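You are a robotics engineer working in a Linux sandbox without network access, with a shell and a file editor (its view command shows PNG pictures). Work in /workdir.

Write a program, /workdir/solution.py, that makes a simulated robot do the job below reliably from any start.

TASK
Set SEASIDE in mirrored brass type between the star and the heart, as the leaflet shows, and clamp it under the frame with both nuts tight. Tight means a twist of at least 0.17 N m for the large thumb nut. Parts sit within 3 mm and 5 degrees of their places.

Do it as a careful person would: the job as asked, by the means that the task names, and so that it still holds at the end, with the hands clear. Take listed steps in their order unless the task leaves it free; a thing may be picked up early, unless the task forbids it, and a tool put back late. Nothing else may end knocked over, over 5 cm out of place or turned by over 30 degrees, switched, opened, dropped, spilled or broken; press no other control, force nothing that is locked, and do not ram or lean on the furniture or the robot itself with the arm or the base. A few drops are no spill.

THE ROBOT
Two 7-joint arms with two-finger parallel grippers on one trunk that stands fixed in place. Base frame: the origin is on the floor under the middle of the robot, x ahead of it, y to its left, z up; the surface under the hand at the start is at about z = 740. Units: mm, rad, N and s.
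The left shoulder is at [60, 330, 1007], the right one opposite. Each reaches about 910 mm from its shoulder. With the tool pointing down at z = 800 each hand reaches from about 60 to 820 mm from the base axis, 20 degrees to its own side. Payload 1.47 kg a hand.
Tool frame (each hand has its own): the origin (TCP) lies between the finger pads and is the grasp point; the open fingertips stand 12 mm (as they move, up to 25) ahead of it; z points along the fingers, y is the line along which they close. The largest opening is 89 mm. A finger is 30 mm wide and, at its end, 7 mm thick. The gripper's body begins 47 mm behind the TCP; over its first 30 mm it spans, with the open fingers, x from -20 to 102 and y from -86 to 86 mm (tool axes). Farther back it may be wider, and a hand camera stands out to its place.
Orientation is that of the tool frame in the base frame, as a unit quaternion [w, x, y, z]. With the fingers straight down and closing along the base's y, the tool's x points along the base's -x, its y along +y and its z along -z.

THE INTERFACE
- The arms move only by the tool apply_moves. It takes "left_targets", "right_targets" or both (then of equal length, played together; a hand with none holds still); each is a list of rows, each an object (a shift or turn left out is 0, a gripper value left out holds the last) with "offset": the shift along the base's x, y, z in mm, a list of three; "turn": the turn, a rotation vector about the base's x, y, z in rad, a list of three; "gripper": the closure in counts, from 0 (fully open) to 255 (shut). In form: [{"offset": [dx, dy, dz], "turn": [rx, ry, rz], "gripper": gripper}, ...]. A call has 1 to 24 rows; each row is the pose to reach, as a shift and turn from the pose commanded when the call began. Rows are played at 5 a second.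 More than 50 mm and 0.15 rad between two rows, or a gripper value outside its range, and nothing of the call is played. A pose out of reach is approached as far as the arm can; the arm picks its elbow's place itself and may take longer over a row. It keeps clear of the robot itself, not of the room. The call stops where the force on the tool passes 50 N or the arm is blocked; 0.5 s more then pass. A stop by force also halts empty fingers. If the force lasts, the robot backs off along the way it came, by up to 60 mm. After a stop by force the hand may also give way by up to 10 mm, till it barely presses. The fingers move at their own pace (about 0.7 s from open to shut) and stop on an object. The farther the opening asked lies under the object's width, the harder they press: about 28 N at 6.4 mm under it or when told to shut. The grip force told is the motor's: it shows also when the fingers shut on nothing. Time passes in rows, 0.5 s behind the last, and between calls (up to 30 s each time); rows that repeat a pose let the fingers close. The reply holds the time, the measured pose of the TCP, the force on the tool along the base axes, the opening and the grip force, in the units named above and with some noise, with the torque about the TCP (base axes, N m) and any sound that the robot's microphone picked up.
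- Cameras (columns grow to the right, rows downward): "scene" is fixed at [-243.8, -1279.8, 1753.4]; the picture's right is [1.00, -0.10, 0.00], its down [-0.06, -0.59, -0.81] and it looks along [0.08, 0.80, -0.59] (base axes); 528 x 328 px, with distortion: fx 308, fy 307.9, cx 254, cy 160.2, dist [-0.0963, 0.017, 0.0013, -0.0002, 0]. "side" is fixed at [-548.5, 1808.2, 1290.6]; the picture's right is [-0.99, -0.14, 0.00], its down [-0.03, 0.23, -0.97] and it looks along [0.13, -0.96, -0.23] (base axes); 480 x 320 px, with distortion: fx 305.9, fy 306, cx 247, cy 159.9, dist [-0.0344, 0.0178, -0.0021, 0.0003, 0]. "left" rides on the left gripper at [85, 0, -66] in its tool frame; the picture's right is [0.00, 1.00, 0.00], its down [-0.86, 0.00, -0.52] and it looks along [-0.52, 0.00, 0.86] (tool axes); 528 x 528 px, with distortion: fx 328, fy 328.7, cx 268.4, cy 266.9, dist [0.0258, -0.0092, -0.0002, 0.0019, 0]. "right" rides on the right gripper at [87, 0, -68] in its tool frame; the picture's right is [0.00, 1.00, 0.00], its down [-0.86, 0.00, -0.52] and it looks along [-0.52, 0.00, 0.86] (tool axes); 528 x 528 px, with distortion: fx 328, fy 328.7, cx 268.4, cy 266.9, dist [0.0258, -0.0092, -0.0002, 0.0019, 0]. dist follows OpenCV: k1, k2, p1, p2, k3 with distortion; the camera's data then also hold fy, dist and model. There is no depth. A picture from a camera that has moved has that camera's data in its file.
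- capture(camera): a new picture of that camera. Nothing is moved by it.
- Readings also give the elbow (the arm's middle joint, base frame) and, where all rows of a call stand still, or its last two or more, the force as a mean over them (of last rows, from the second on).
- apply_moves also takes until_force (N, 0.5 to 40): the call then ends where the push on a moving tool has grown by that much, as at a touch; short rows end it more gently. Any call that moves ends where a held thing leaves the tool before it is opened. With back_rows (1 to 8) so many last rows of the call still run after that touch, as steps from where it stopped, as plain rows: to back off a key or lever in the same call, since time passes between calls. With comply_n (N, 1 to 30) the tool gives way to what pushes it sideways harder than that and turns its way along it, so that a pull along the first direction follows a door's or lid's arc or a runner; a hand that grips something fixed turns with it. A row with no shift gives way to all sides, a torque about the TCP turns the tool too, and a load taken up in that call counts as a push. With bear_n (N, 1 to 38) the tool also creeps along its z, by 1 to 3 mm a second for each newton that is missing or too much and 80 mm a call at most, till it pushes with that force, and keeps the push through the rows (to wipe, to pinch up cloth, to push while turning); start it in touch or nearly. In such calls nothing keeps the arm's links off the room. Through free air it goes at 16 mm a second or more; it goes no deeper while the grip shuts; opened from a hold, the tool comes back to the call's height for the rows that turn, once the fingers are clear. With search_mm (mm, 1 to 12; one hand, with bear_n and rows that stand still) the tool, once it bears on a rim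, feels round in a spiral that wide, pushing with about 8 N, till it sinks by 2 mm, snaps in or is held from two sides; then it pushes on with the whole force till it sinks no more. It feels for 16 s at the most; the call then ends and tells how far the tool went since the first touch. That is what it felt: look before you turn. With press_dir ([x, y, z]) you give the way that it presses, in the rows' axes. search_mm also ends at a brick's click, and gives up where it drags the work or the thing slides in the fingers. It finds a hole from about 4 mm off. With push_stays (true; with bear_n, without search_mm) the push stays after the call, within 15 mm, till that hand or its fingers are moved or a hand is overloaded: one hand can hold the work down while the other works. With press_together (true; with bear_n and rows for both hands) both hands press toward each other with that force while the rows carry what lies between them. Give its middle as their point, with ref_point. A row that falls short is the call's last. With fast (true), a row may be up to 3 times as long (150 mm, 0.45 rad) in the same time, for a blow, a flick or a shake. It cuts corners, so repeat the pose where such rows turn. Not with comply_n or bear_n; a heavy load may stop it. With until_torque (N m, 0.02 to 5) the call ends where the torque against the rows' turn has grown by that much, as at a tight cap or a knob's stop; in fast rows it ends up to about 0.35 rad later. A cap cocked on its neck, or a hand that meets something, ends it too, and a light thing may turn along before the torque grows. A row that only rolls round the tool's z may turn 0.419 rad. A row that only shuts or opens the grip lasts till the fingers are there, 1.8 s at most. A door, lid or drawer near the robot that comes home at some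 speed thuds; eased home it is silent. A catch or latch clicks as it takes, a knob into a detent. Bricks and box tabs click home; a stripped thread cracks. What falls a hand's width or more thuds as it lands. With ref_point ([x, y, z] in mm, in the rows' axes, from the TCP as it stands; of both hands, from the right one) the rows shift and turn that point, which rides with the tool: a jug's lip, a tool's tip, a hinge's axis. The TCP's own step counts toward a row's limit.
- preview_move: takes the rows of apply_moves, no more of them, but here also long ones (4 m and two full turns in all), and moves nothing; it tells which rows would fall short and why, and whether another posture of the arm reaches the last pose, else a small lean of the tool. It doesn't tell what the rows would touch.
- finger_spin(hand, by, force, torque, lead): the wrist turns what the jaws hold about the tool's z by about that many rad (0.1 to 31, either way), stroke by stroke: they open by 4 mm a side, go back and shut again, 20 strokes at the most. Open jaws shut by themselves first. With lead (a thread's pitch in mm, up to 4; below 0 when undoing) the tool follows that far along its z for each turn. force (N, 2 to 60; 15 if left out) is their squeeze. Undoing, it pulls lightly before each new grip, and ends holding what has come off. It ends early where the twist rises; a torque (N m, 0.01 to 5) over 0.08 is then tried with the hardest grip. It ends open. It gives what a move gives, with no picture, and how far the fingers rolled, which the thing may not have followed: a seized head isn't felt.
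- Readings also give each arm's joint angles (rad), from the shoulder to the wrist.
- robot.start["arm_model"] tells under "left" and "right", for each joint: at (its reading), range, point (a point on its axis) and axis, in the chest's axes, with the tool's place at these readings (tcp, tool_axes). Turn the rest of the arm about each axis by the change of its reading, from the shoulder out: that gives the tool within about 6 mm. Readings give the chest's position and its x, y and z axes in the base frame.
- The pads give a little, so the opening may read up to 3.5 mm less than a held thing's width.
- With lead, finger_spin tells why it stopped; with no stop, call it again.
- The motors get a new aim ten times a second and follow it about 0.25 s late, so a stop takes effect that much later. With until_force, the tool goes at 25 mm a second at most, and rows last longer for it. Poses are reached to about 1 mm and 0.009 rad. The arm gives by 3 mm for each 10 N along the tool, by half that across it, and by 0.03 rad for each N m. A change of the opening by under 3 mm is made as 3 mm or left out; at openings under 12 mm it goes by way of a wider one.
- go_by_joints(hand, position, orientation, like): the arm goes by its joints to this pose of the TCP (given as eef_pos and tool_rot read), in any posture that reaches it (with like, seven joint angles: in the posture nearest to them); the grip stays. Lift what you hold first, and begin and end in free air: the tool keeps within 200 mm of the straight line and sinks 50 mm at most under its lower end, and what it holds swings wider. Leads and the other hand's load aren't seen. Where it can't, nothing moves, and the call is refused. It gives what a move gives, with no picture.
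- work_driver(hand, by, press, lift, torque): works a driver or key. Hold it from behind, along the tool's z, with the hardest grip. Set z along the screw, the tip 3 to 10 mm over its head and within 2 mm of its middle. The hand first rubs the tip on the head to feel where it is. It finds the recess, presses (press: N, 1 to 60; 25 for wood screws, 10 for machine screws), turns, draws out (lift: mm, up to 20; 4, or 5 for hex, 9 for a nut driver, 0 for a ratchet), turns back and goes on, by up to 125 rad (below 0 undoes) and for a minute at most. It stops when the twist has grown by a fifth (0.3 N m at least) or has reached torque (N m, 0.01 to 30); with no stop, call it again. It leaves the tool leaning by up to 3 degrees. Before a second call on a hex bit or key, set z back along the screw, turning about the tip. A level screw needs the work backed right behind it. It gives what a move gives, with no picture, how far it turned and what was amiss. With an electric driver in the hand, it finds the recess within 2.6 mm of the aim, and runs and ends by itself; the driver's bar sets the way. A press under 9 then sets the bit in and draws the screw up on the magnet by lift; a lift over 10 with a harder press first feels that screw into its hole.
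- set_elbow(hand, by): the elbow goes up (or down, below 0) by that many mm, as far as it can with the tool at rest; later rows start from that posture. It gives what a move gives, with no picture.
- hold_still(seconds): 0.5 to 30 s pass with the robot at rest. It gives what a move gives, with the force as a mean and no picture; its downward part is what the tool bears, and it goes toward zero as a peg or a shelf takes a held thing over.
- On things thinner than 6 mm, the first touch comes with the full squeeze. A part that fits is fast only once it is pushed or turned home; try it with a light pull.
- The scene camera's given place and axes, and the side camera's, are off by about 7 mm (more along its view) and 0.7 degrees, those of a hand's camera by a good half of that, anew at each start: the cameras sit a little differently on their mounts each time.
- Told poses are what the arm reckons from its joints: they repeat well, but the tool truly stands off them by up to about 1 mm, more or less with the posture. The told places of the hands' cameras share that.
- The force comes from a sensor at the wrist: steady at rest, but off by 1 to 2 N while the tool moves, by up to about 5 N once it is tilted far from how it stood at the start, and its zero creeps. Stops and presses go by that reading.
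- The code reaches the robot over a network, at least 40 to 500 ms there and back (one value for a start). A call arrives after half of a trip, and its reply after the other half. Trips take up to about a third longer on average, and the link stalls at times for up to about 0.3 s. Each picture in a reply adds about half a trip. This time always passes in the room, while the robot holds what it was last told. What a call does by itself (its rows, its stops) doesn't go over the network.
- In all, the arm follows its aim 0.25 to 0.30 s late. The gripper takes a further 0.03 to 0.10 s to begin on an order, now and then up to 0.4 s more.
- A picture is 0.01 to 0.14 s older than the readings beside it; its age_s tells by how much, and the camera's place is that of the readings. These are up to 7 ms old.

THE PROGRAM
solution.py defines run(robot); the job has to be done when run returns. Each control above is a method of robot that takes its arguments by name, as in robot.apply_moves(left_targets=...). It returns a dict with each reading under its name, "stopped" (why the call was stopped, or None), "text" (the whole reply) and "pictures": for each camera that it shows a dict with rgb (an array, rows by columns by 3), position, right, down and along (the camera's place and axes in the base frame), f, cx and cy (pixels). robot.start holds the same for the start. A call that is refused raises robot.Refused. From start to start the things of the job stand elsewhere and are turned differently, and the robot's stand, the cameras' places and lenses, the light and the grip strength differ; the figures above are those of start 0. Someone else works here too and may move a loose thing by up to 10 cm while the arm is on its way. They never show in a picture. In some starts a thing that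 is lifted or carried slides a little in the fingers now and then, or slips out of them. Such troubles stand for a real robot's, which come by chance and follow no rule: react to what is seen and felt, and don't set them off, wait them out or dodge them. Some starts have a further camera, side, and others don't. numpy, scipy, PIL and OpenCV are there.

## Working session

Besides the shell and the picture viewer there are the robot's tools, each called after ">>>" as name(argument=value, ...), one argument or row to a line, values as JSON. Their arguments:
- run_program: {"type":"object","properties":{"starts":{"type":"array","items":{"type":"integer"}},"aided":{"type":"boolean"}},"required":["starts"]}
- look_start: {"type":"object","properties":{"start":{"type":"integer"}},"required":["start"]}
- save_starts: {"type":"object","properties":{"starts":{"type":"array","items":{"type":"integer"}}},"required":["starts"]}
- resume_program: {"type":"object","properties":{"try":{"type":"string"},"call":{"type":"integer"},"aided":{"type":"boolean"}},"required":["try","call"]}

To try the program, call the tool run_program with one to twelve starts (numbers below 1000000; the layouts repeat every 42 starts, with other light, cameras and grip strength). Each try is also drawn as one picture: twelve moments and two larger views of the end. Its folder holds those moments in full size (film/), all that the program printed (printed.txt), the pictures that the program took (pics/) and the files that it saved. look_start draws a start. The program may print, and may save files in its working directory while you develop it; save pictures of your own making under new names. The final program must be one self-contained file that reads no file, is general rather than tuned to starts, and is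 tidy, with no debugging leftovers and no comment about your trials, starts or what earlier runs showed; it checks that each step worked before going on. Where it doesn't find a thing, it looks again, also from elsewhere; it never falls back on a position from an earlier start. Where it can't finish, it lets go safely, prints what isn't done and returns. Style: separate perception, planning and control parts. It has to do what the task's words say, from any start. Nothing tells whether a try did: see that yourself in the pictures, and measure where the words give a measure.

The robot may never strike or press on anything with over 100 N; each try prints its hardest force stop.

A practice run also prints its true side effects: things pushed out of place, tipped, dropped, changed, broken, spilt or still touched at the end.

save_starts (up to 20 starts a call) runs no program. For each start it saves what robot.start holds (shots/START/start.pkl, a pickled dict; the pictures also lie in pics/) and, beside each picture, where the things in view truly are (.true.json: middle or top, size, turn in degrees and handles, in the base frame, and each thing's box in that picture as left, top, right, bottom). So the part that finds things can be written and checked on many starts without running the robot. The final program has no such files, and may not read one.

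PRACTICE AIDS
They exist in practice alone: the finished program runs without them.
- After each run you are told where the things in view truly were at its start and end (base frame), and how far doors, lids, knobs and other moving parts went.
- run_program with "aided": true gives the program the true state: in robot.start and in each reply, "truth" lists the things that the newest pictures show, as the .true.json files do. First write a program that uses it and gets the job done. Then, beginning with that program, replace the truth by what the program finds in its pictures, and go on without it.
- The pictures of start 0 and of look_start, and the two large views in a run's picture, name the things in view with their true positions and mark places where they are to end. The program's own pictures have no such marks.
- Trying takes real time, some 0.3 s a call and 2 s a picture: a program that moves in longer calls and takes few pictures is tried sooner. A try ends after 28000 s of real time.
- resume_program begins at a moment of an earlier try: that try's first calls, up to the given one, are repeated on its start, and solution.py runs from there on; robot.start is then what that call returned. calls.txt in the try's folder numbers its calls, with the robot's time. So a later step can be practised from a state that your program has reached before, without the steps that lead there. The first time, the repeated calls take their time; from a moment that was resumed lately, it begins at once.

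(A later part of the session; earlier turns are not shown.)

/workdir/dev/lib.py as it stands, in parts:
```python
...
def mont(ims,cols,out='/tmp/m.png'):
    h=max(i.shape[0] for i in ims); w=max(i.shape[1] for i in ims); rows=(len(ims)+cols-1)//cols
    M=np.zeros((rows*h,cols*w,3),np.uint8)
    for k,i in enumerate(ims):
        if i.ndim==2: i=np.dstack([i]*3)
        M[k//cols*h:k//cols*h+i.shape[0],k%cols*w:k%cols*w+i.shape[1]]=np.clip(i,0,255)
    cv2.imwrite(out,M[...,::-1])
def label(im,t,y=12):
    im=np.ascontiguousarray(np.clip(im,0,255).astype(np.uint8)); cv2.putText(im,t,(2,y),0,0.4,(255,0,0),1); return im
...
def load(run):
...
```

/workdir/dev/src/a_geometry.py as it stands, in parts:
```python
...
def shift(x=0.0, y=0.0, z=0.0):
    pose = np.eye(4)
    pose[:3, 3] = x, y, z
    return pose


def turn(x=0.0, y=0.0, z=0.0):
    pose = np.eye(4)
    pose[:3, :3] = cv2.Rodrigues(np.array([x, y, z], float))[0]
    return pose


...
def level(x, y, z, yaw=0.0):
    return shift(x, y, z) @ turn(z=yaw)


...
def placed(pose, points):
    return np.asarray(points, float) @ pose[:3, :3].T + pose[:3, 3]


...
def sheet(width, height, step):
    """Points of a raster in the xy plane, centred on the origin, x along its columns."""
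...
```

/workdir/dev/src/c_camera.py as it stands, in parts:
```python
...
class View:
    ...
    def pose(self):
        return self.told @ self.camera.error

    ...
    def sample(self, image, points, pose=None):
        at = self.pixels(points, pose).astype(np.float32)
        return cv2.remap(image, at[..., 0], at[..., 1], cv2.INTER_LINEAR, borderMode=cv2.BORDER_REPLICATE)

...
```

```bash
cd /workdir/dev/src && cat g_planning.py h_control.py
```

```text
# ======================================================================================
# Planning
# ======================================================================================

SAFE_Z = 857.0          # TCP height from which the empty hand may travel by its joints
CARRY_Z = 790.0         # height of the underside of a carried part
WORK_X = 400.0
LONGEST_STRETCH = 643.0     # from shoulder to wrist
LOOK_RAY = np.array([-np.sin(0.15), 0, np.cos(0.15)])   # tool axes; clear of the fingers
FINGER_WIDTH = 32.0
FINGER_THICKNESS = 9.0
HAND_CORNERS = [(104, -30, -47), (104, 30, -47), (115, 0, -67), (0, -86, -47), (0, 86, -47)]


class Kinematics:
    """Tells whether, and with which joint angles, an arm reaches a pose with its elbow up."""

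    def __init__(self, start, side):
        model = start['arm_model'][side]
        chest = np.array(start['chest position'])
        self.sign = 1 if side == 'left' else -1
        self.rest = np.array(model['at'])
        self.limits = np.array(model['range']).T + [[0.08], [-0.08]]
        self.points = np.array(model['point']) + chest
        self.axes = np.array(model['axis']) / norm(model['axis'], axis=1, keepdims=True)
        self.tool = shift(*(model['tcp'] + chest))
        self.tool[:3, :3] = Rotation.from_matrix(np.array(model['tool_axes']).T).as_matrix()
        self.shoulder = self.points[1]

    def bearing(self, pose):
        return np.arctan2(*(pose[:3, 3] - self.shoulder)[1::-1])

    def roll(self, pose):
        """About the angle of the last joint."""
        return wrap(self.sign * (yaw_of(pose @ DOWN) - self.bearing(pose)) - pi)

    def forward(self, angles):
        moved, points, axes = np.eye(4), [], []
        for point, axis, angle in zip(self.points, self.axes, angles - self.rest):
            points.append(placed(moved, point))
            axes.append(moved[:3, :3] @ axis)
            moved = moved @ shift(*point) @ turn(*axis * angle) @ shift(*-point)
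        return moved @ self.tool, np.array(points), np.array(axes)

    def solve(self, pose):
        """Joint angles for this pose, or None."""
        angles = np.array([-self.sign * self.bearing(pose), 0.3, 0, 1.3, 0, 1.0, self.roll(pose)])
        for _ in range(40):
            reached, points, axes = self.forward(angles)
            error = np.r_[pose[:3, 3] - reached[:3, 3], 300 * turn_between(reached, pose)]
            if norm(error) < 0.5:
                in_range = np.all((angles > self.limits[0]) & (angles < self.limits[1]))
                return angles if in_range and norm(points[5] - self.shoulder) < LONGEST_STRETCH else None
            jacobian = np.vstack([np.cross(axes, reached[:3, 3] - points).T, 300 * axes.T])
            jacobian[:, 2] = 0
            step = jacobian.T @ np.linalg.solve(jacobian @ jacobian.T + 25 * np.eye(6), error)
            angles = angles + step / max(1, np.abs(step).max() / 0.3)
        return None

    def reaches(self, *poses):
        return all(self.solve(pose) is not None for pose in poses)

    def swing(self, start, goal):
        """The turn about the vertical from start to goal that keeps the wrist within its range."""
        direct = wrap(yaw_of(goal) - yaw_of(start))
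        if abs(direct) < 0.1:
            return direct
        return self.sign * (self.roll(goal) - self.roll(start)) + self.bearing(goal) - self.bearing(start)


def straight_path(start, goal, swing, step, angle_step):
    """Evenly spaced poses that lead from start to goal, turning by swing about the vertical."""
    way = goal[:3, 3] - start[:3, 3]
    tilt = turn_between(start, turn(z=-swing) @ goal)
    count = int(max(norm(way) / step, (abs(swing) + norm(tilt)) / angle_step)) + 1
    path = []
    for share in np.arange(1, count + 1) / count:
        pose = turn(z=share * swing) @ turn(*share * tilt) @ start
        pose[:3, 3] = start[:3, 3] + share * way
        path.append(pose)
    return path


def attitude(yaw, lean=0.0):
    """A downward tool, turned about the vertical and leant about the line its fingers close along."""
    return turn(z=yaw) @ turn(y=lean) @ DOWN


def looking_at(point, tool, camera):
    """The tool, shifted at its height till its camera looks nearly straight down on the point."""
    eye = placed(tool, camera.told_mount[:3, 3])
    ray = tool[:3, :3] @ LOOK_RAY
    seen = eye + ray * (point[2] - eye[2]) / ray[2]
    return shift(*(point - seen)) @ tool


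def grip_pose(x, tip_z, yaw, lean, width):
    """A grip in the part's frame, by the place of the middle of the fingertips and their lowest corner."""
    lowest = FINGER_WIDTH / 2 * abs(np.sin(lean))
    return shift(x, 0, tip_z + lowest) @ attitude(yaw, lean) @ shift(z=-fingertip(width))


def clearance(points, obstacles):
    """Least horizontal distance of the points from things given as (pose, (length, width))."""
    least = np.inf
    for pose, size in obstacles:
        outside = np.abs(placed(inv(pose), points)[..., :2]) - np.array(size) / 2
        least = min(least, norm(np.maximum(outside, 0), axis=-1).min())
    return least


def finger_room(tool, opening, obstacles):
    tip = fingertip(opening)
    end = sheet(FINGER_WIDTH, FINGER_THICKNESS, 2.25).reshape(-1, 3)
    points = [end + (0, side * (opening + FINGER_THICKNESS) / 2, z) for side in (-1, 1) for z in (tip, tip - 15)]
    return clearance(placed(tool, np.vstack(points)), obstacles)


def overhang(tool, back):
    """How far the hand's body passes a wall that rises from x = back and leans away like the leaflet."""
    corners = placed(tool, HAND_CORNERS)
    return max(0.0, np.max(corners[:, 0] - back - 0.5 * (corners[:, 2] - TABLE_Z)))


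@dataclass
class Grip:
    """A way to take a part."""
    part: np.ndarray        # where the part is
    hold: np.ndarray        # the tool in the part's frame
    width: float
    opening: float
    cost: float
    goal: np.ndarray = None     # where the part is to go

    @property
    def tool(self):
        return self.part @ self.hold

    @property
    def hover(self):
        return at_height(self.tool, SAFE_Z)


def best_grip(grips, arm, obstacles, back, goals):
    """The cheapest grip that has room and is within reach, also at one of the part's goals; or None."""
    kinematics = arm.kinematics
    rated = []
    for grip in grips:
        others = [obstacle for obstacle in obstacles if apart(obstacle[0], grip.part) > 1e-6]
        room = finger_room(grip.tool, grip.opening, others)
        if room < 1.5:
            continue
        detour = min(2.0, 0.05 * apart(arm.aim, grip.tool)) + min(2.0, norm(turn_between(arm.aim, grip.tool)))
        cost = grip.cost + 2 * max(0, 6 - room) + overhang(grip.tool, back) + detour
        rated += [(cost + 2 * abs(kinematics.swing(grip.tool, goal @ grip.hold)), replace(grip, goal=goal))
                  for goal in goals]
    for cost, grip in sorted(rated, key=lambda pair: pair[0]):
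        if kinematics.reaches(grip.hover, grip.tool, grip.goal @ grip.hold):
            return replace(grip, cost=cost)
    return None


def setting_grips(found):
    """Grips that set a type beside its neighbour: the fingers stand out toward the empty pockets."""
    flips = (0, pi) if found.glyph in HALF_TURN_GLYPHS else (0,)
    return [Grip(found.pose @ turn(z=flip), grip_pose(7 + 0.2 * abs(lean), 10, yaw, radians(lean), TYPE_BODY),
                 TYPE_BODY, opening, 2 * abs(lean) + 30 - opening)
            for flip in flips for yaw in (0, pi) for lean in (0, -4, 4, -8, 8) for opening in (30, 25)]


def fetching_grips(found):
    """Grips that only bring a type to where it is easier to take."""
    return [Grip(found.pose, turn(z=yaw) @ grip_pose(x, 9, 0, radians(lean), TYPE_BODY),
                 TYPE_BODY, opening, abs(lean) + abs(x) + 30 - opening)
            for yaw in np.arange(4) * pi / 2 for x in (0, -8, 8, -14, 14)
            for lean in (0, -7, 7, -14, 14, -21, 21, -28, 28) for opening in (30, 24)]


def holder_grips(holder):
    return [Grip(holder, grip_pose(x, 3.5, yaw, radians(lean), HOLDER_SIZE[1]), HOLDER_SIZE[1], 72,
                 2 * abs(lean) + 0.3 * abs(x))
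            for yaw in (0, pi) for x in (0, -25, 25, -50, 50, -75, 75) for lean in (0, -7, 7, -14, 14)]


def frame_grips(frame, tip_z):
    """Grips a little off the frame's middle, so that the camera sees the end of its window."""
    return [Grip(frame @ turn(z=flip), grip_pose(-x, tip_z, 0, radians(lean), FRAME_SIZE[1]), FRAME_SIZE[1], 60,
                 3 * abs(lean) + 0.3 * (x - 12))
            for flip in (0, pi) for x in (12, 26, 40) for lean in (0, -5, 5, -10, 10)]


def nut_grips(nut):
    """Grips on the top of the head alone, so that the turning fingers pass over the types."""
    return [Grip(nut @ turn(z=yaw), grip_pose(0, NUT_HEIGHT - 7, 0, 0, NUT_WIDTH), NUT_WIDTH, 38, 0)
            for yaw in radians(np.arange(0, 360, 30))]


def pocket(holder, place):
    return holder @ shift((place - (len(ROW) - 1) / 2) * POCKET_PITCH, 0, POCKET_Z)


# ======================================================================================
# Control
# ======================================================================================

class Setback(Exception):
    """A step went wrong; another attempt may put it right."""


class Arm:
    """One arm with its gripper and its camera."""

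    def __init__(self, robot, side):
        self.robot = robot
        self.side = side
        self.reply = robot.start
        self.kinematics = Kinematics(robot.start, side)
        self.camera = Camera()
        self.aim = self.pose    # the commanded pose, from which rows are counted
        self.view_of(robot.start)

    @property
    def pose(self):
        w, x, y, z = self.reply[f'{self.side}_tool_rot']
        pose = shift(*self.reply[f'{self.side}_eef_pos'])
        pose[:3, :3] = Rotation.from_quat([x, y, z, w]).as_matrix()
        return pose

    @property
    def opening(self):
        return self.reply[f'{self.side}_gripper_width']

    def holds(self, width):
        return -4 < self.opening - width < 1.5

    def call(self, control, **arguments):
        """Runs a control of the robot and gives the reason why it stopped, if any."""
        try:
            self.reply = getattr(self.robot, control)(**arguments)
        except self.robot.Refused as refusal:
            raise Setback(f'{control} was refused: {refusal}') from refusal
        return self.reply['stopped']

    def rows(self, rows, **options):
        return self.call('apply_moves', **{f'{self.side}_targets': rows}, **options)

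    def view_of(self, reply):
        view = View(reply['pictures'][self.side], self.camera, self.opening)
        self.camera.note_mount(self.pose, view.told)
        return view

    def look(self):
        self.call('hold_still', seconds=0.5)
        return self.view_of(self.robot.capture(camera=self.side))

    def set_opening(self, opening):
        self.rows([{'gripper': int(np.clip(round((89.2 - opening) / 0.3525), 0, 255))}])

    def play(self, path, **options):
        """Goes through these poses and gives the reason why it stopped early, if it did."""
        for first in range(0, len(path), 20):
            part = path[first:first + 20]
            stopped = self.rows([{'offset': (pose[:3, 3] - self.aim[:3, 3]).tolist(),
                                  'turn': turn_between(self.aim, pose).tolist()} for pose in part], **options)
            if stopped:
                self.aim = self.pose
                return stopped
            self.aim = part[-1]
        return None

    def move(self, goal, step=35.0, angle_step=0.14):
        """Goes straight to the goal, with or without a load."""
        swing = self.kinematics.swing(self.aim, goal)
        stopped = self.play(straight_path(self.aim, goal, swing, step, angle_step))
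        if stopped or norm(self.pose[:3, 3] - goal[:3, 3]) > 8:
            self.aim = self.pose
            raise Setback(f'the {self.side} hand fell short: {stopped or "out of reach"}')

    def rise(self, z):
        if self.aim[2, 3] < z - 1:
            self.move(at_height(self.aim, z), step=20)

    def travel(self, goal):
        """Takes the empty hand to the goal by way of a safe height."""
        above = at_height(goal, max(goal[2, 3], SAFE_Z))
        angles = self.kinematics.solve(above)
        if angles is None:
            raise Setback(f'a pose is out of reach of the {self.side} hand')
        self.rise(SAFE_Z)
        x, y, z, w = Rotation.from_matrix(above[:3, :3]).as_quat().tolist()
        stopped = self.call('go_by_joints', hand=self.side, position=above[:3, 3].tolist(),
                            orientation=[w, x, y, z], like=angles.tolist())
        self.aim = self.pose if stopped else above
        if stopped:
            raise Setback(f'the {self.side} hand was stopped: {stopped}')
        if goal[2, 3] < SAFE_Z - 1:
            self.move(goal)

    def lower(self, z, force, slow=10.0):
        """Goes straight down to this height, slowly at the end, or till it meets that force.

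        Returns how far above the height it ended.
        """
        start = self.aim
        heights = np.r_[np.arange(z + slow, start[2, 3] - 1, 5.0)[::-1],
                        np.arange(z, min(z + slow, start[2, 3]) - 0.5, 2.0)[::-1]]
        if self.play([at_height(start, height) for height in heights], until_force=force):
            if apart(self.aim, start) < 2:
                self.aim = at_height(start, self.aim[2, 3])
        return self.aim[2, 3] - z

    def feel_in(self, force, width):
        """Bears down and feels round in a spiral till the held part sinks into its place."""
        self.rows([{}] * 3, bear_n=force, search_mm=width, press_dir=[0, 0, -1])
        self.aim = self.pose
```

```bash
cd /workdir/dev/src && cat i_job.py
```

```text
# ======================================================================================
# The job
# ======================================================================================

class Job:
    def __init__(self, robot):
        self.left, self.right = Arm(robot, 'left'), Arm(robot, 'right')
        self.holder = None
        self.types = []
        self.frame = None
        self.nuts = []
        self.back = 0.0
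        self.load = None

    def park(self, arm):
        sign = arm.kinematics.sign
        rest = shift(350, sign * 480, 1000) @ attitude(sign * 0.9)
        if apart(arm.aim, rest) > 10:
            arm.travel(rest)

    def make_room_for(self, arm):
        self.park(self.right if arm is self.left else self.left)

    def scan(self, arm, near, z):
        """Pictures of the arm's side of the table, beginning with those that show the place near."""
        self.make_room_for(arm)
        sign, ahead = arm.kinematics.sign, 0.6 * (z - TABLE_Z) - 50
        first = np.array([np.clip(near[0] - ahead, 280, 540), near[1]])
        spots = [np.array([x, sign * y]) for x in (290, 410, 530) for y in (-130, 0, 130, 260, 390)]
        for x, y in [first, *sorted(spots, key=lambda spot: norm(spot - first))]:
            poses = [shift(x, y, z) @ attitude(sign * yaw, -0.16) for yaw in (0, 0.3, 0.6, 0.9)]
            reachable = [pose for pose in poses if arm.kinematics.reaches(pose)]
            if reachable:
                arm.travel(reachable[0])
                if arm.opening < OPEN - 2:
                    arm.set_opening(OPEN)
                yield arm.look()

    def search(self, arm, near, z, find, what):
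        for view in self.scan(arm, near, z):
            found = find(view)
            if found is not None:
                return found
        raise Setback(f'{what} is not to be seen')

    def get_ready(self):
        for arm, y in ((self.right, -310), (self.left, 270)):
            views = []
            for view in self.scan(arm, (640, y), 1030):
                views.append(view)
                if len(views) >= 2 and calibrate(views) > 0.85:
                    break
            else:
                raise Setback(f'the {arm.side} camera does not show the fingers')
            for view in views:
                if arm is self.left:
                    self.note_types(view)
                else:
                    self.note_nuts(view)
                    self.frame = find_frame(view) if self.frame is None else self.frame
        self.back = max(t.pose[0, 3] for t in self.types) + 55
        note('survey', self.frame, self.nuts, len(self.types))

    def off_holder(self, pose):
        return self.holder is None or not within(placed(inv(self.holder), pose[:3, 3]), *np.add(HOLDER_SIZE, 10))

    @staticmethod
    def plain_in(view, pose):
        points = placed(pose, sheet(36, 36, 18) + (0, 0, 23))
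        return view.shows(points).all() and view.pixel_size(pose[:3, 3]) < 1.0

    def note_types(self, view):
        seen = [t for t in standing_types(view) if self.off_holder(t.pose)]
        self.types = seen + [t for t in self.types
                             if not self.plain_in(view, t.pose) and all(apart(t.pose, s.pose) > 15 for s in seen)]

    def note_nuts(self, view):
        seen = [nut for nut in standing_nuts(view) if self.off_holder(nut)]
        self.nuts = seen + [nut for nut in self.nuts
                            if not self.plain_in(view, nut) and all(apart(nut, s) > 15 for s in seen)]

    def obstacles(self):
        things = [(t.pose, (TYPE_BODY, TYPE_BODY)) for t in self.types] + [(nut, (NUT_WIDTH, NUT_WIDTH)) for nut in self.nuts]
        return things + [(self.holder, HOLDER_SIZE)]

    def approach(self, arm, plan, renew, viewpoint=lambda grip: grip.hover):
        """Hovers over a part till a fresh look leaves the planned grip as it was."""
        self.make_room_for(arm)
        grip = plan()
        for _ in range(6):
            arm.travel(viewpoint(grip))
            arm.set_opening(grip.opening)
            renew(arm.look())
            last, grip = grip, plan()
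            note('plan', grip.part, grip.hold, grip.opening, grip.cost)
            if apart(last.tool, grip.tool) < 12 and norm(turn_between(last.tool, grip.tool)) < 0.2 and last.opening == grip.opening:
                return grip
        raise Setback('the part does not stay in one place')

    def take(self, arm, grip):
        arm.move(grip.hover)
        if arm.lower(grip.tool[2, 3], force=5, slow=4) > 1.5:
            raise Setback('the fingers met something on the way down')
        arm.set_opening(0)
        if not arm.holds(grip.width):
            arm.set_opening(grip.opening)
            raise Setback('the grip missed')
        astray = (grip.hold @ inv(arm.pose) @ grip.part)[0, 3]
        return shift(x=-astray) @ grip.hold

    def place_holder(self):
        y = (np.mean([t.pose[1, 3] for t in self.types]) + self.frame[1, 3]) / 2
        goals = [level(WORK_X, y, TABLE_Z, yaw) for yaw in (pi / 2, -pi / 2)]
        self.holder = self.search(self.left, (620, y), 1100, find_holder, 'the holder')
        for _ in range(3):
            if apart(self.holder, goals[0]) < 40 and abs(wrap(yaw_of(self.holder) - pi / 2, pi)) < radians(10):
                return
            self.slide_holder(goals)
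            self.holder = self.search(self.left, (WORK_X, y), 1000, find_holder, 'the holder')
            note('work', self.holder)
        raise Setback('the holder does not come to the work place')

    def slide_holder(self, goals):
        def plan(arm):
            return best_grip(holder_grips(self.holder), arm, [], self.back, goals)

        def renew(view):
            holder, share, edges = fit_holder(view, self.holder)
            note('holder', holder, share, ends_seen(edges))
            if share < 0.7:
                raise Setback('the holder has moved')
            self.holder = holder

        arm = min((arm for arm in (self.left, self.right) if plan(arm)), key=lambda arm: plan(arm).cost)
        grip = self.approach(arm, lambda: plan(arm), renew)
        self.take(arm, grip)
        arm.move(level(*grip.goal[:3, 3], yaw_of(grip.part)) @ grip.hold, step=12)
        arm.move(grip.goal @ grip.hold, step=12, angle_step=0.06)
        arm.set_opening(grip.opening)
        arm.rise(SAFE_Z)

    def find_front(self):
        arm = self.left
        for distance in (50, 100):
            for holder in sorted((self.holder, self.holder @ turn(z=pi)), key=lambda pose: pose[0, 1], reverse=True):
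                arm.travel(holder @ shift(0, -distance, 160) @ attitude(pi / 2, -0.2))
                if shows_label(arm.look(), holder):
                    self.holder = holder
                    return
        raise Setback('the FRONT label is not to be seen')

    def free_spot(self, arm):
        sign = arm.kinematics.sign
        spots = [level(x, self.holder[1, 3] + sign * y, TABLE_Z, yaw_of(self.holder)) for y in (200, 270) for x in (400, 330)]
        return max(spots, key=lambda spot: min(55, clearance(spot[None, :3, 3], self.obstacles())))

    def plan_type(self, place):
        arm = self.left

        def wanted(view=None):
            if view:
                self.note_types(view)
            return [t for t in self.types if t.glyph == ROW[place]] or None

        types = wanted() or self.search(arm, arm.aim[:2, 3], 980, wanted, f'the {ROW[place]} type')
        grip = best_grip([grip for t in types for grip in setting_grips(t)], arm, self.obstacles(), self.back,
                         [pocket(self.holder, place)])
        grip = grip or best_grip([grip for t in types for grip in fetching_grips(t)], arm, self.obstacles(), self.back,
                                 [self.free_spot(arm)])
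        if grip is None:
            raise Setback('there is no room for the fingers')
        return grip

    def locate_holder(self, view, anchor):
        holder, share, edges = fit_holder(view, self.holder)
        note('holder', holder, share, ends_seen(edges))
        if share < 0.6:
            raise Setback('the holder has moved')
        if anchor is not None:
            found = fit_glyph(view, ROW[anchor], pocket(holder, anchor))
            note('anchor', inv(pocket(holder, anchor)) @ found.pose, found.score)
            holder = shift(*(found.pose - pocket(holder, anchor))[:3, 3]) @ holder
        self.holder = holder

    def set_type(self, place):
        arm = self.left
        while True:
            grip = self.approach(arm, lambda: self.plan_type(place), self.note_types)
            self.types = [t for t in self.types if apart(t.pose, grip.part) > 1]
            hold = self.take(arm, grip)
            lift = CARRY_Z + hold[2, 3]
            arm.rise(lift)
            if not self.off_holder(grip.goal):
                break
            arm.move(at_height(grip.goal @ hold, lift))
            arm.lower((grip.goal @ hold)[2, 3] - 4, force=4)
            arm.set_opening(32)
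            self.types.append(Type(ROW[place], grip.goal, 1.0))
        mark = placed(pocket(self.holder, place - 1), (0, 0, TYPE_HEIGHT)) if place else placed(self.holder, (-126, 0, RIM_Z))
        arm.move(looking_at(mark, at_height(pocket(self.holder, place) @ hold, lift), arm.camera))
        view = arm.look()
        tag('inhand', ROW[place], hold)
        self.locate_holder(view, place - 1 if place else None)
        seat = pocket(self.holder, place) @ hold
        arm.move(at_height(seat, lift))
        left_over = arm.lower(seat[2, 3] - 2, force=5) - 2
        note('insert', ROW[place], left_over)
        if left_over > 2.5:
            arm.look()
            tag('rim', ROW[place], hold)
            arm.feel_in(8, 3)
            note('felt', inv(seat) @ arm.aim)
        arm.set_opening(30)
        arm.rise(SAFE_Z)

    def plan_frame(self):
        arm = self.right
        if self.frame is None:
            self.frame = self.search(arm, arm.aim[:2, 3], 1080, find_frame, 'the frame')
        seat = self.holder @ shift(z=FRAME_SEAT_Z)
        frame = level(*self.frame[:3, 3], yaw_of(self.frame))
        return best_grip(frame_grips(frame, -3), arm, [], self.back, [seat, seat @ turn(z=pi)])

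    def lay_frame(self):
        arm = self.right

        def renew(view):
            frame, share, edges = fit_frame(view, self.frame)
            note('frame', frame, share, ends_seen(edges))
            self.frame = frame if share > 0.7 and ends_seen(edges) else None

        grip = self.approach(arm, self.plan_frame, renew, lambda grip: at_height(grip.tool, 900))
        self.frame = None
        hold = self.take(arm, grip)
        lift = CARRY_Z + hold[2, 3]
        arm.rise(lift)
        seat = grip.goal
        flip = inv(self.holder) @ seat
        arm.move(at_height(seat @ hold, lift), step=25)
        for again in range(2):
            view = arm.look()
            tag('inframe', hold)
            frame, share, edges = fit_frame(view, view.tool @ inv(hold))
            note('held frame', inv(view.tool @ inv(hold)) @ frame, share, ends_seen(edges))
            hold = inv(frame) @ view.tool
            seen = find_types(view, TABLE_Z + POCKET_Z)
            places = [int(round(placed(inv(self.holder), t.pose[:3, 3])[0] / POCKET_PITCH)) + 4 for t in seen]
            note('row', places, [placed(inv(pocket(self.holder, p)), t.pose[:3, 3]) for p, t in zip(places, seen)])
            x = (np.array(places) - 4) * POCKET_PITCH
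            local = np.array([placed(inv(self.holder), t.pose[:3, 3]) for t in seen])
            slope, y = np.polyfit(x, local[:, 1], 1)
            nearest = np.argmin([apart(t.pose, view.pose) for t in seen])
            self.holder = self.holder @ level(local[nearest, 0] - x[nearest], y, 0, slope)
            seat = self.holder @ flip
            arm.move(at_height(seat @ hold, lift - 6))
        left_over = arm.lower((seat @ hold)[2, 3] - 2, force=6, slow=24) - 2
        note('frame in', left_over)
        arm.look()
        if left_over > 2.5:
            arm.feel_in(10, 3)
            note('felt', inv(seat @ hold) @ arm.aim)
            arm.look()
        arm.set_opening(60)
        arm.rise(SAFE_Z)

    def plan_nut(self, end):
        arm = self.right

        def wanted(view=None):
            if view:
                self.note_nuts(view)
            return self.nuts or None

        nuts = wanted() or self.search(arm, arm.aim[:2, 3], 980, wanted, 'a nut')
        goal = level(*placed(self.holder, (end * STUD_X, 0, STUD_Z)), -pi / 2)
        return best_grip([grip for nut in nuts for grip in nut_grips(nut)], arm, self.obstacles(), self.back, [goal])

    def screw_nut(self, end):
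        arm = self.right
        grip = self.approach(arm, lambda: self.plan_nut(end), self.note_nuts,
                             lambda grip: looking_at(placed(grip.part, (0, 0, NUT_HEIGHT)), grip.hover, arm.camera))
        self.nuts = [nut for nut in self.nuts if apart(nut, grip.part) > 1]
        hold = self.take(arm, grip)
        lift = CARRY_Z + hold[2, 3]
        arm.rise(lift)
        anchor = 0 if end < 0 else 8
        tool = at_height(grip.goal @ hold, lift)
        arm.move(looking_at(placed(pocket(self.holder, anchor), (0, 0, TYPE_HEIGHT)), tool, arm.camera))
        view = arm.look()
        tag('innut', hold)
        self.locate_holder(view, anchor)
        goal = level(*placed(self.holder, (end * STUD_X, 0, STUD_Z)), -pi / 2) @ hold
        arm.move(at_height(goal, lift))
        z = goal[2, 3]
        note('nut on', arm.lower(z - 8, force=4, slow=14) - 8)
        arm.look()
        for _ in range(5):
            stopped = arm.call('finger_spin', hand=arm.side, by=31, force=15, torque=0.3, lead=1.0)
            arm.aim = arm.pose
            note('spun', arm.aim[2, 3] - z, stopped)
            if stopped:
                break
        arm.look()
        arm.set_opening(45)
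        arm.rise(SAFE_Z)
        arm.look()

    def attempt(self, step, *arguments):
        for _ in range(3):
            try:
                return step(*arguments)
            except Setback as setback:
                note('SETBACK', step.__name__, arguments, setback)
                for arm in (self.left, self.right):
                    if arm.aim[2, 3] < SAFE_Z - 1:
                        arm.set_opening(max(32, arm.opening + 12))
                        arm.rise(SAFE_Z)
        raise Setback('gave up')


def run(robot):
    job = Job(robot)
    job.attempt(job.get_ready)
    job.attempt(job.place_holder)
    job.attempt(job.find_front)
    for place in range(9):
        job.attempt(job.set_type, place)
    job.attempt(job.lay_frame)
    for end in (-1, 1):
        job.attempt(job.screw_nut, end)
    job.park(job.right)
```

```bash
cd /workdir/runs/012_start0 && ls . pics | head -120 && sed -n '/^. 19[0-9]/,$p' trace.txt | cut -c1-260
```

```text
.:
calls.txt
film
film.png
log.pkl
pics
printed.txt
solution.py
trace.txt

pics:
000_left.json
000_left.png
000_right.json
000_right.png
000_scene.json
000_scene.png
000_side.json
000_side.png
005_right.json
005_right.png
008_right.json
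008_right.png
013_left.json
013_left.png
017_left.json
017_left.png
021_left.json
021_left.png
026_left.json
026_left.png
040_left.json
040_left.png
044_left.json
044_left.png
048_left.json
048_left.png
053_left.json
053_left.png
063_left.json
063_left.png
073_left.json
073_left.png
082_left.json
082_left.png
092_left.json
092_left.png
102_left.json
102_left.png
111_left.json
111_left.png
120_left.json
120_left.png
129_left.json
129_left.png
140_left.json
140_left.png
149_left.json
149_left.png
158_left.json
158_left.png
167_left.json
167_left.png
171_left.json
171_left.png
179_left.json
179_left.png
188_left.json
188_left.png
197_left.json
197_left.png
205_left.json
205_left.png
209_left.json
209_left.png
217_left.json
217_left.png
226_left.json
226_left.png
230_left.json
230_left.png
239_right.json
239_right.png
250_right.json
250_right.png
254_right.json
254_right.png
266_right.json
266_right.png
269_right.json
269_right.png
273_right.json
273_right.png
276_right.json
276_right.png
279_right.json
279_right.png
282_right.json
282_right.png
285_right.json
285_right.png
289_right.json
289_right.png
292_right.json
292_right.png
295_right.json
295_right.png
299_right.json
299_right.png
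302_right.json
302_right.png
305_right.json
305_right.png
308_right.json
308_right.png
312_right.json
312_right.png
315_right.json
315_right.png
T 190 star type(407.0, 139.0, 802.0) y87.0 t0
# 190 holder <397.8 11.4 740.0|0.0 0.0 87.2> 0.98 1
# 190 anchor <-1.1 -0.0 0.0|0.0 0.0 -0.4> 0.95
. 191 apply_moves l  326.9 [401.8, 101.6, 824.2] F [0.3, -1.2, -0.9] w 18.0 28.0  
. 192 apply_moves l {'until_force': 5} 329.4 [402.2, 101.3, 793.3] F [-0.3, -1.1, 0.2] w 18.0 27.7 stopped in row 9 (left hand): the force on the tool changed by as much as was asked; the commanded pose now lies on the row's line, as far along as the tool got 
# 192 insert star 5.54
T 194 star type(402.0, 97.0, 771.0) y87.0 t0
. 195 apply_moves l {'bear_n': 8, 'search_mm': 3} 333.8 [401.8, 101.1, 788.0] F [-0.1, -1.2, 0.8] w 18.0 27.9 stopped in row 3 (left hand): it sank and bears again, or is held from two sides; the commanded pose is now the measured one ['the left tool went sinc
# 195 felt <0.9 0.4 -0.2|-0.2 0.0 -0.2>
. 196 apply_moves l  334.9 [401.7, 101.1, 788.0] F [0.1, -0.8, -0.1] w 29.9 0.1  
. 197 apply_moves l  336.4 [401.5, 101.4, 857.3] F [0.0, -1.0, 0.0] w 29.9 0.0  
. 198 go_by_joints l  339.1 [349.2, 480.1, 1000.1] F [0.2, -1.0, -0.1] w 29.9 0.1  
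. 199 go_by_joints r  341.8 [669.1, -278.3, 900.1] F [-0.7, 0.8, 0.1] w 88.9 0.1  
. 200 apply_moves r  343.1 [668.8, -278.5, 900.1] F [-0.7, 0.9, 0.0] w 60.1 0.1  
T 202 star type(401.0, 96.0, 766.0) y87.0 t0
# 202 frame <667.9 -289.7 760.9|-0.0 -6.7 68.1> 0.74 2
# 202 plan <667.9 -289.7 760.9|0.0 0.0 -111.9> <-12.0 0.0 19.9|180.0 0.0 180.0> 60 0.85
. 203 apply_moves r  345.6 [672.1, -278.5, 857.3] F [-0.6, 0.4, 0.3] w 60.1 0.0  
. 204 apply_moves r {'until_force': 5} 349.6 [672.2, -278.6, 781.0] F [-1.0, 0.6, -0.1] w 60.1 0.0  
. 205 apply_moves r  351.3 [672.2, -278.8, 780.9] F [-1.1, 0.8, -0.1] w 0.0 22.4  
. 206 apply_moves r  352.8 [672.1, -278.8, 780.9] F [-0.9, 0.9, 0.0] w 60.5 0.1  
# 206 SETBACK lay_frame [] the grip missed
. 207 apply_moves r  353.9 [672.1, -278.8, 780.9] F [-1.1, 0.8, -0.2] w 72.4 0.1  
. 208 apply_moves r  355.4 [671.9, -278.8, 856.6] F [-1.2, 0.7, -0.4] w 72.4 0.0  
. 209 go_by_joints r  358.0 [517.8, -279.1, 1079.9] F [-0.8, 0.9, -0.2] w 72.4 0.1  
. 210 apply_moves r  359.1 [518.1, -279.2, 1080.0] F [-0.7, 0.9, 0.1] w 88.4 0.0  
T 212 clamp frame(674.0, -294.0, 750.0) y-117.0 t0
. 213 go_by_joints r  367.3 [666.3, -303.6, 900.4] F [-0.7, 0.8, 0.0] w 88.4 0.0  
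. 214 apply_moves r  368.3 [666.3, -303.6, 900.3] F [-0.7, 0.8, -0.1] w 60.5 0.1  
# 216 frame <674.1 -294.2 750.5|0.0 1.9 62.8> 0.75 2
# 216 plan <674.1 -294.2 750.5|0.0 0.0 62.8> <-12.0 0.0 19.9|180.0 0.0 180.0> 60 0.98
. 217 apply_moves r  371.0 [668.3, -305.3, 856.9] F [-0.8, 0.5, -0.5] w 60.5 0.2  
. 218 apply_moves r {'until_force': 5} 375.5 [668.6, -304.6, 770.5] F [-0.8, 0.7, 0.0] w 60.5 0.2  
. 219 apply_moves r  377.1 [668.3, -305.4, 770.7] F [-1.0, 0.6, 0.0] w 44.0 27.2  
. 220 apply_moves r  378.2 [668.7, -305.4, 810.1] F [-0.4, 0.8, -1.9] w 44.0 27.2  
. 221 apply_moves r  380.1 [564.5, -190.8, 809.9] F [-0.3, 0.8, -0.6] w 0.0 20.9 stopped in row 7 (right hand): the held thing left the tool; the commanded pose is now the measured one 
# 221 SETBACK lay_frame [] the right hand fell short: stopped in row 7 (right hand): the held thing left the tool; the commanded pose is now the measured one
. 222 apply_moves r  381.4 [564.0, -191.1, 809.8] F [-0.8, 0.7, -0.4] w 31.9 0.1  
. 223 apply_moves r  382.7 [565.5, -190.6, 857.9] F [-0.6, 0.8, 0.3] w 31.9 0.0  
. 224 go_by_joints r  389.0 [410.1, -190.6, 1080.2] F [-0.7, 0.9, -0.2] w 31.9 0.0  
. 225 apply_moves r  390.3 [410.2, -190.6, 1080.2] F [-0.8, 0.9, -0.2] w 88.9 0.1  
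T 227 clamp frame(600.0, -206.0, 764.0) y-106.0 t21; large thumb nut(575.0, -247.0, 759.0) y-76.0 t6
. 228 go_by_joints r  393.4 [410.3, -129.9, 1080.5] F [-0.8, 0.8, -0.1] w 88.9 0.1  
. 231 go_by_joints r  397.5 [410.6, -259.4, 1080.1] F [-0.9, 0.6, -0.2] w 88.9 0.1  
. 234 go_by_joints r  401.7 [530.1, -131.0, 1079.9] F [-0.6, 0.8, -0.1] w 88.9 0.0  
. 237 go_by_joints r  406.2 [290.5, -130.5, 1080.0] F [-0.6, 0.9, -0.2] w 88.9 0.0  
. 240 go_by_joints r  410.5 [529.0, -259.8, 1080.0] F [-0.9, 0.9, -0.1] w 88.9 0.1  
. 243 go_by_joints r  415.2 [290.3, -259.6, 1080.0] F [-0.9, 0.8, 0.0] w 88.9 0.1  
. 246 go_by_joints r  419.8 [409.6, -0.4, 1079.7] F [-0.7, 0.7, -0.1] w 88.9 0.1  
. 249 go_by_joints r  428.5 [409.9, -390.6, 1079.7] F [-0.5, 0.8, 0.0] w 88.9 0.3  
. 252 go_by_joints r  437.4 [530.0, -0.3, 1079.6] F [-0.5, 0.5, -0.3] w 88.9 0.1  
. 255 go_by_joints r  441.8 [290.2, 0.1, 1079.5] F [-0.9, 0.5, -0.1] w 88.9 0.0  
. 258 go_by_joints r  446.2 [530.6, -390.3, 1079.9] F [-1.0, 0.8, 0.1] w 88.9 0.0  
. 261 go_by_joints r  455.5 [290.4, -390.0, 1079.8] F [-0.7, 0.7, -0.1] w 88.9 0.0  
. 264 go_by_joints r  464.0 [410.8, 130.5, 1079.8] F [-0.9, 0.7, -0.2] w 88.9 0.0  
. 267 go_by_joints r  468.3 [530.4, 130.1, 1079.8] F [-0.9, 0.9, 0.0] w 88.9 0.0  
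. 270 go_by_joints r  472.1 [289.2, 130.6, 1079.3] F [-1.0, 0.8, 0.2] w 88.9 0.1  
# 272 SETBACK lay_frame [] the frame is not to be seen
Traceback (most recent call last):
  File "solution.py", line 1321, in run
    try: (globals().get('dev_run') or _run)(_Rec(robot))
         ~~~~~~~~~~~~~~~~~~~~~~~~~~~~~~~~~~^^^^^^^^^^^^^
  File "solution.py", line 1280, in run
    job.attempt(job.lay_frame)
    ~~~~~~~~~~~^^^^^^^^^^^^^^^
  File "solution.py", line 1270, in attempt
    raise Setback('gave up')
<run_path>.Setback: gave up
```

View /workdir/start0/pics/000_scene.png

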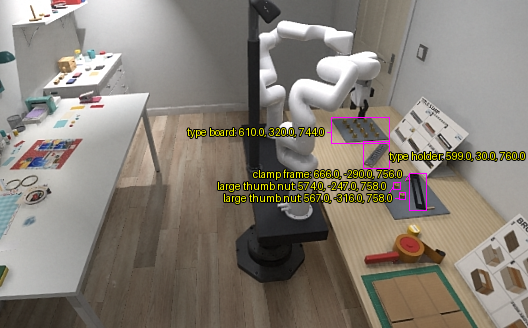

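```bash
cd /workdir/dev && cat > t20.py <<'E'
from lib import *
V=load('012')
ims=[]
for n in (5,8,202,216,227):
    if n in V:
        ims.append(label(V[n].rgb,str(n)))
print([ (n,v.side) for n,v in V.items() if v.side=='right'])
ims=[label(v.rgb,str(n)) for n,v in V.items() if v.side=='right'][:6]
mont(ims,3)
for n in (202,216,227):
    for t in V[n].truth:
        if 'frame' in t['name'] or 'nut' in t['name']: print(n,t)
E
python3 t20.py
```

```text
[(4, 'right'), (7, 'right'), (202, 'right'), (212, 'right'), (216, 'right'), (227, 'right'), (230, 'right'), (233, 'right'), (236, 'right'), (239, 'right'), (242, 'right'), (245, 'right'), (248, 'right'), (251, 'right'), (254, 'right'), (257, 'right'), (260, 'right'), (263, 'right'), (266, 'right'), (269, 'right'), (272, 'right')]
202 {'name': 'clamp frame', 'centre': [666.0, -290.0, 756.0], 'size': [250.0, 44.0, 6.0], 'yaw': -111.0, 'tilt': 2, 'foot_top_z': [747.0, 764.0]}
202 {'name': 'large thumb nut', 'centre': [574.0, -247.0, 758.0], 'size': [25.0, 25.0, 21.0], 'yaw': -77.0, 'tilt': 0, 'foot_top_z': [747.0, 768.0]}
202 {'name': 'large thumb nut', 'centre': [567.0, -316.0, 758.0], 'size': [25.0, 25.0, 21.0], 'yaw': -91.0, 'tilt': 0, 'foot_top_z': [747.0, 768.0]}
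216 {'name': 'clamp frame', 'centre': [674.0, -294.0, 750.0], 'size': [250.0, 44.0, 6.0], 'yaw': -117.0, 'tilt': 0, 'foot_top_z': [747.0, 753.0]}
216 {'name': 'large thumb nut', 'centre': [574.0, -247.0, 758.0], 'size': [25.0, 25.0, 21.0], 'yaw': -77.0, 'tilt': 0, 'foot_top_z': [747.0, 768.0]}
216 {'name': 'large thumb nut', 'centre': [567.0, -316.0, 758.0], 'size': [25.0, 25.0, 21.0], 'yaw': -91.0, 'tilt': 0, 'foot_top_z': [747.0, 768.0]}
227 {'name': 'clamp frame', 'centre': [600.0, -206.0, 764.0], 'size': [250.0, 44.0, 6.0], 'yaw': -106.0, 'tilt': 21, 'foot_top_z': [740.0, 787.0]}
227 {'name': 'large thumb nut', 'centre': [575.0, -247.0, 759.0], 'size': [25.0, 25.0, 21.0], 'yaw': -76.0, 'tilt': 6, 'foot_top_z': [747.0, 771.0]}
227 {'name': 'large thumb nut', 'centre': [567.0, -316.0, 758.0], 'size': [25.0, 25.0, 21.0], 'yaw': -91.0, 'tilt': 0, 'foot_top_z': [747.0, 768.0]}
```

View /tmp/m.png

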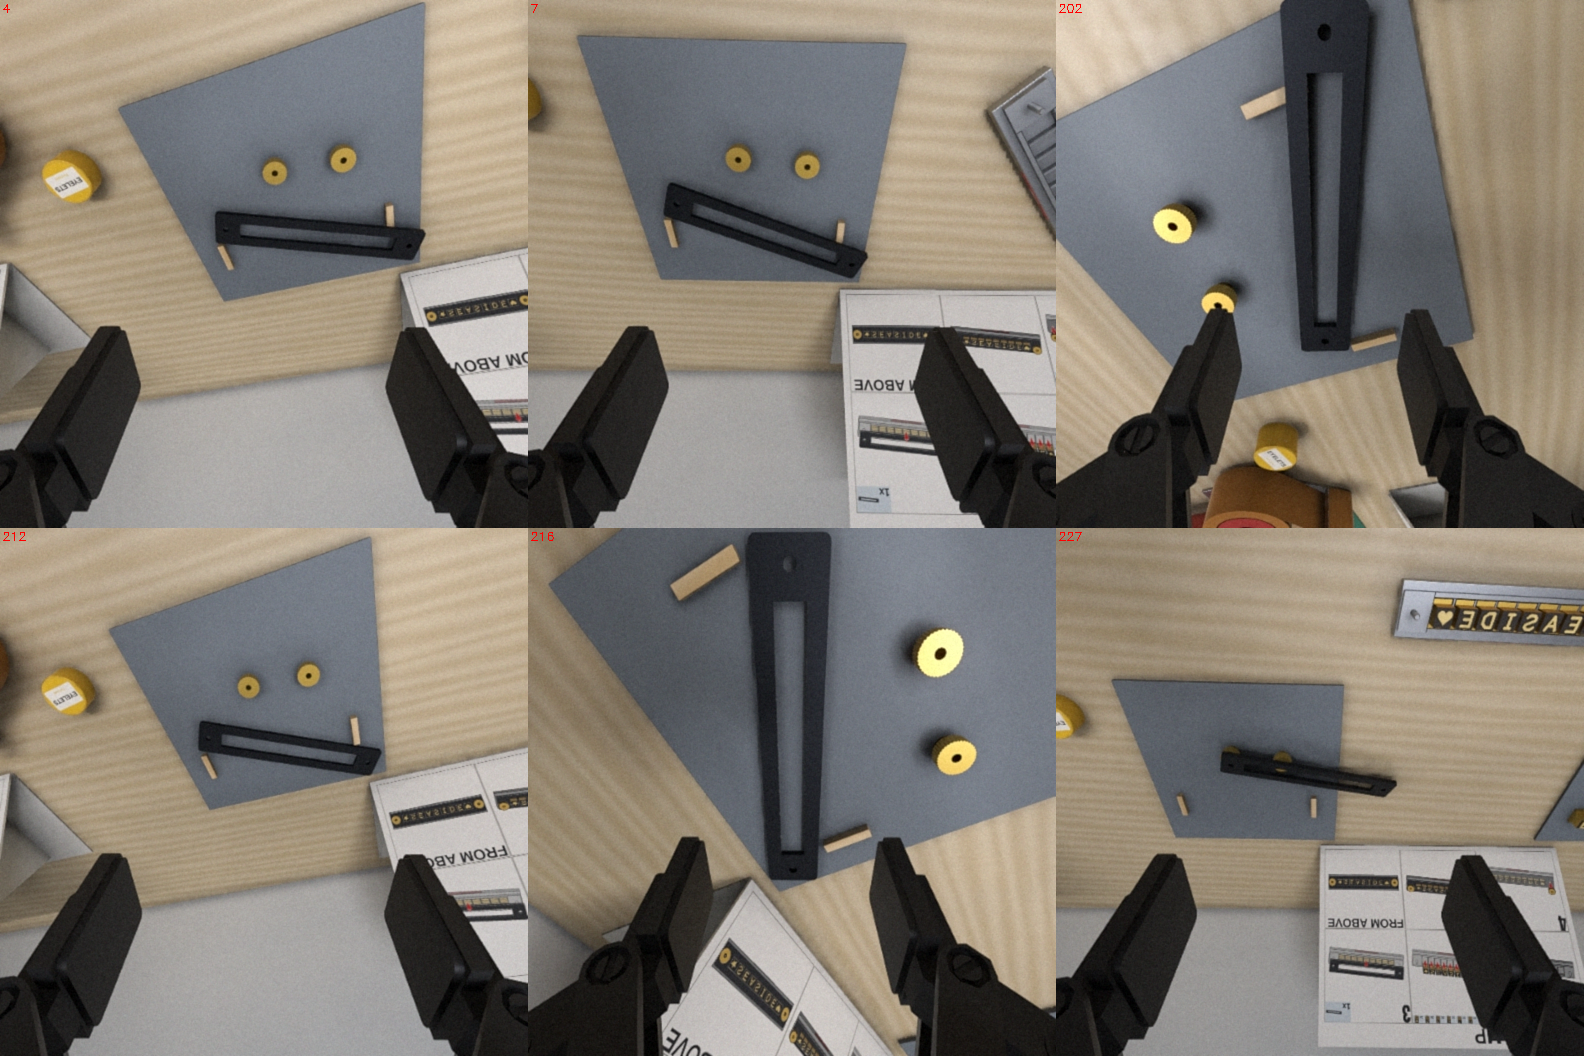

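```bash
cd /workdir/dev && cat > t20.py <<'E'
from lib import *
V=load('012')
ims=[]
for n,T in ((216,level(674,-294,747.3,radians(63))),(212,level(674,-294,747.3,radians(63))),(202,level(666,-290,753,radians(69))@turn(y=radians(-2)))):
    v=V[n]
    pts=placed(T@shift(z=6),sheet(280,70,0.2))
    im=v.sample(v.rgb,pts); im=np.ascontiguousarray(np.clip((im/255)**0.5*330,0,255).astype(np.uint8))
    for x in range(-130,131,10):
        cv2.line(im,(700+5*x,170),(700+5*x,180),(255,0,0),1)
    for y in range(-30,31,10):
        for x in (-112,0,112): cv2.line(im,(700+5*x-5,175+5*y),(700+5*x+5,175+5*y),(255,0,0),1)
    ims.append(im); print(placed(inv(T),v.pose[:3,3]))
mont(ims,1)
E
python3 t20.py
```

```text
[-98.46   5.85 222.74]
[-72.33 240.5  387.32]
[105.01  -2.25 212.91]
```

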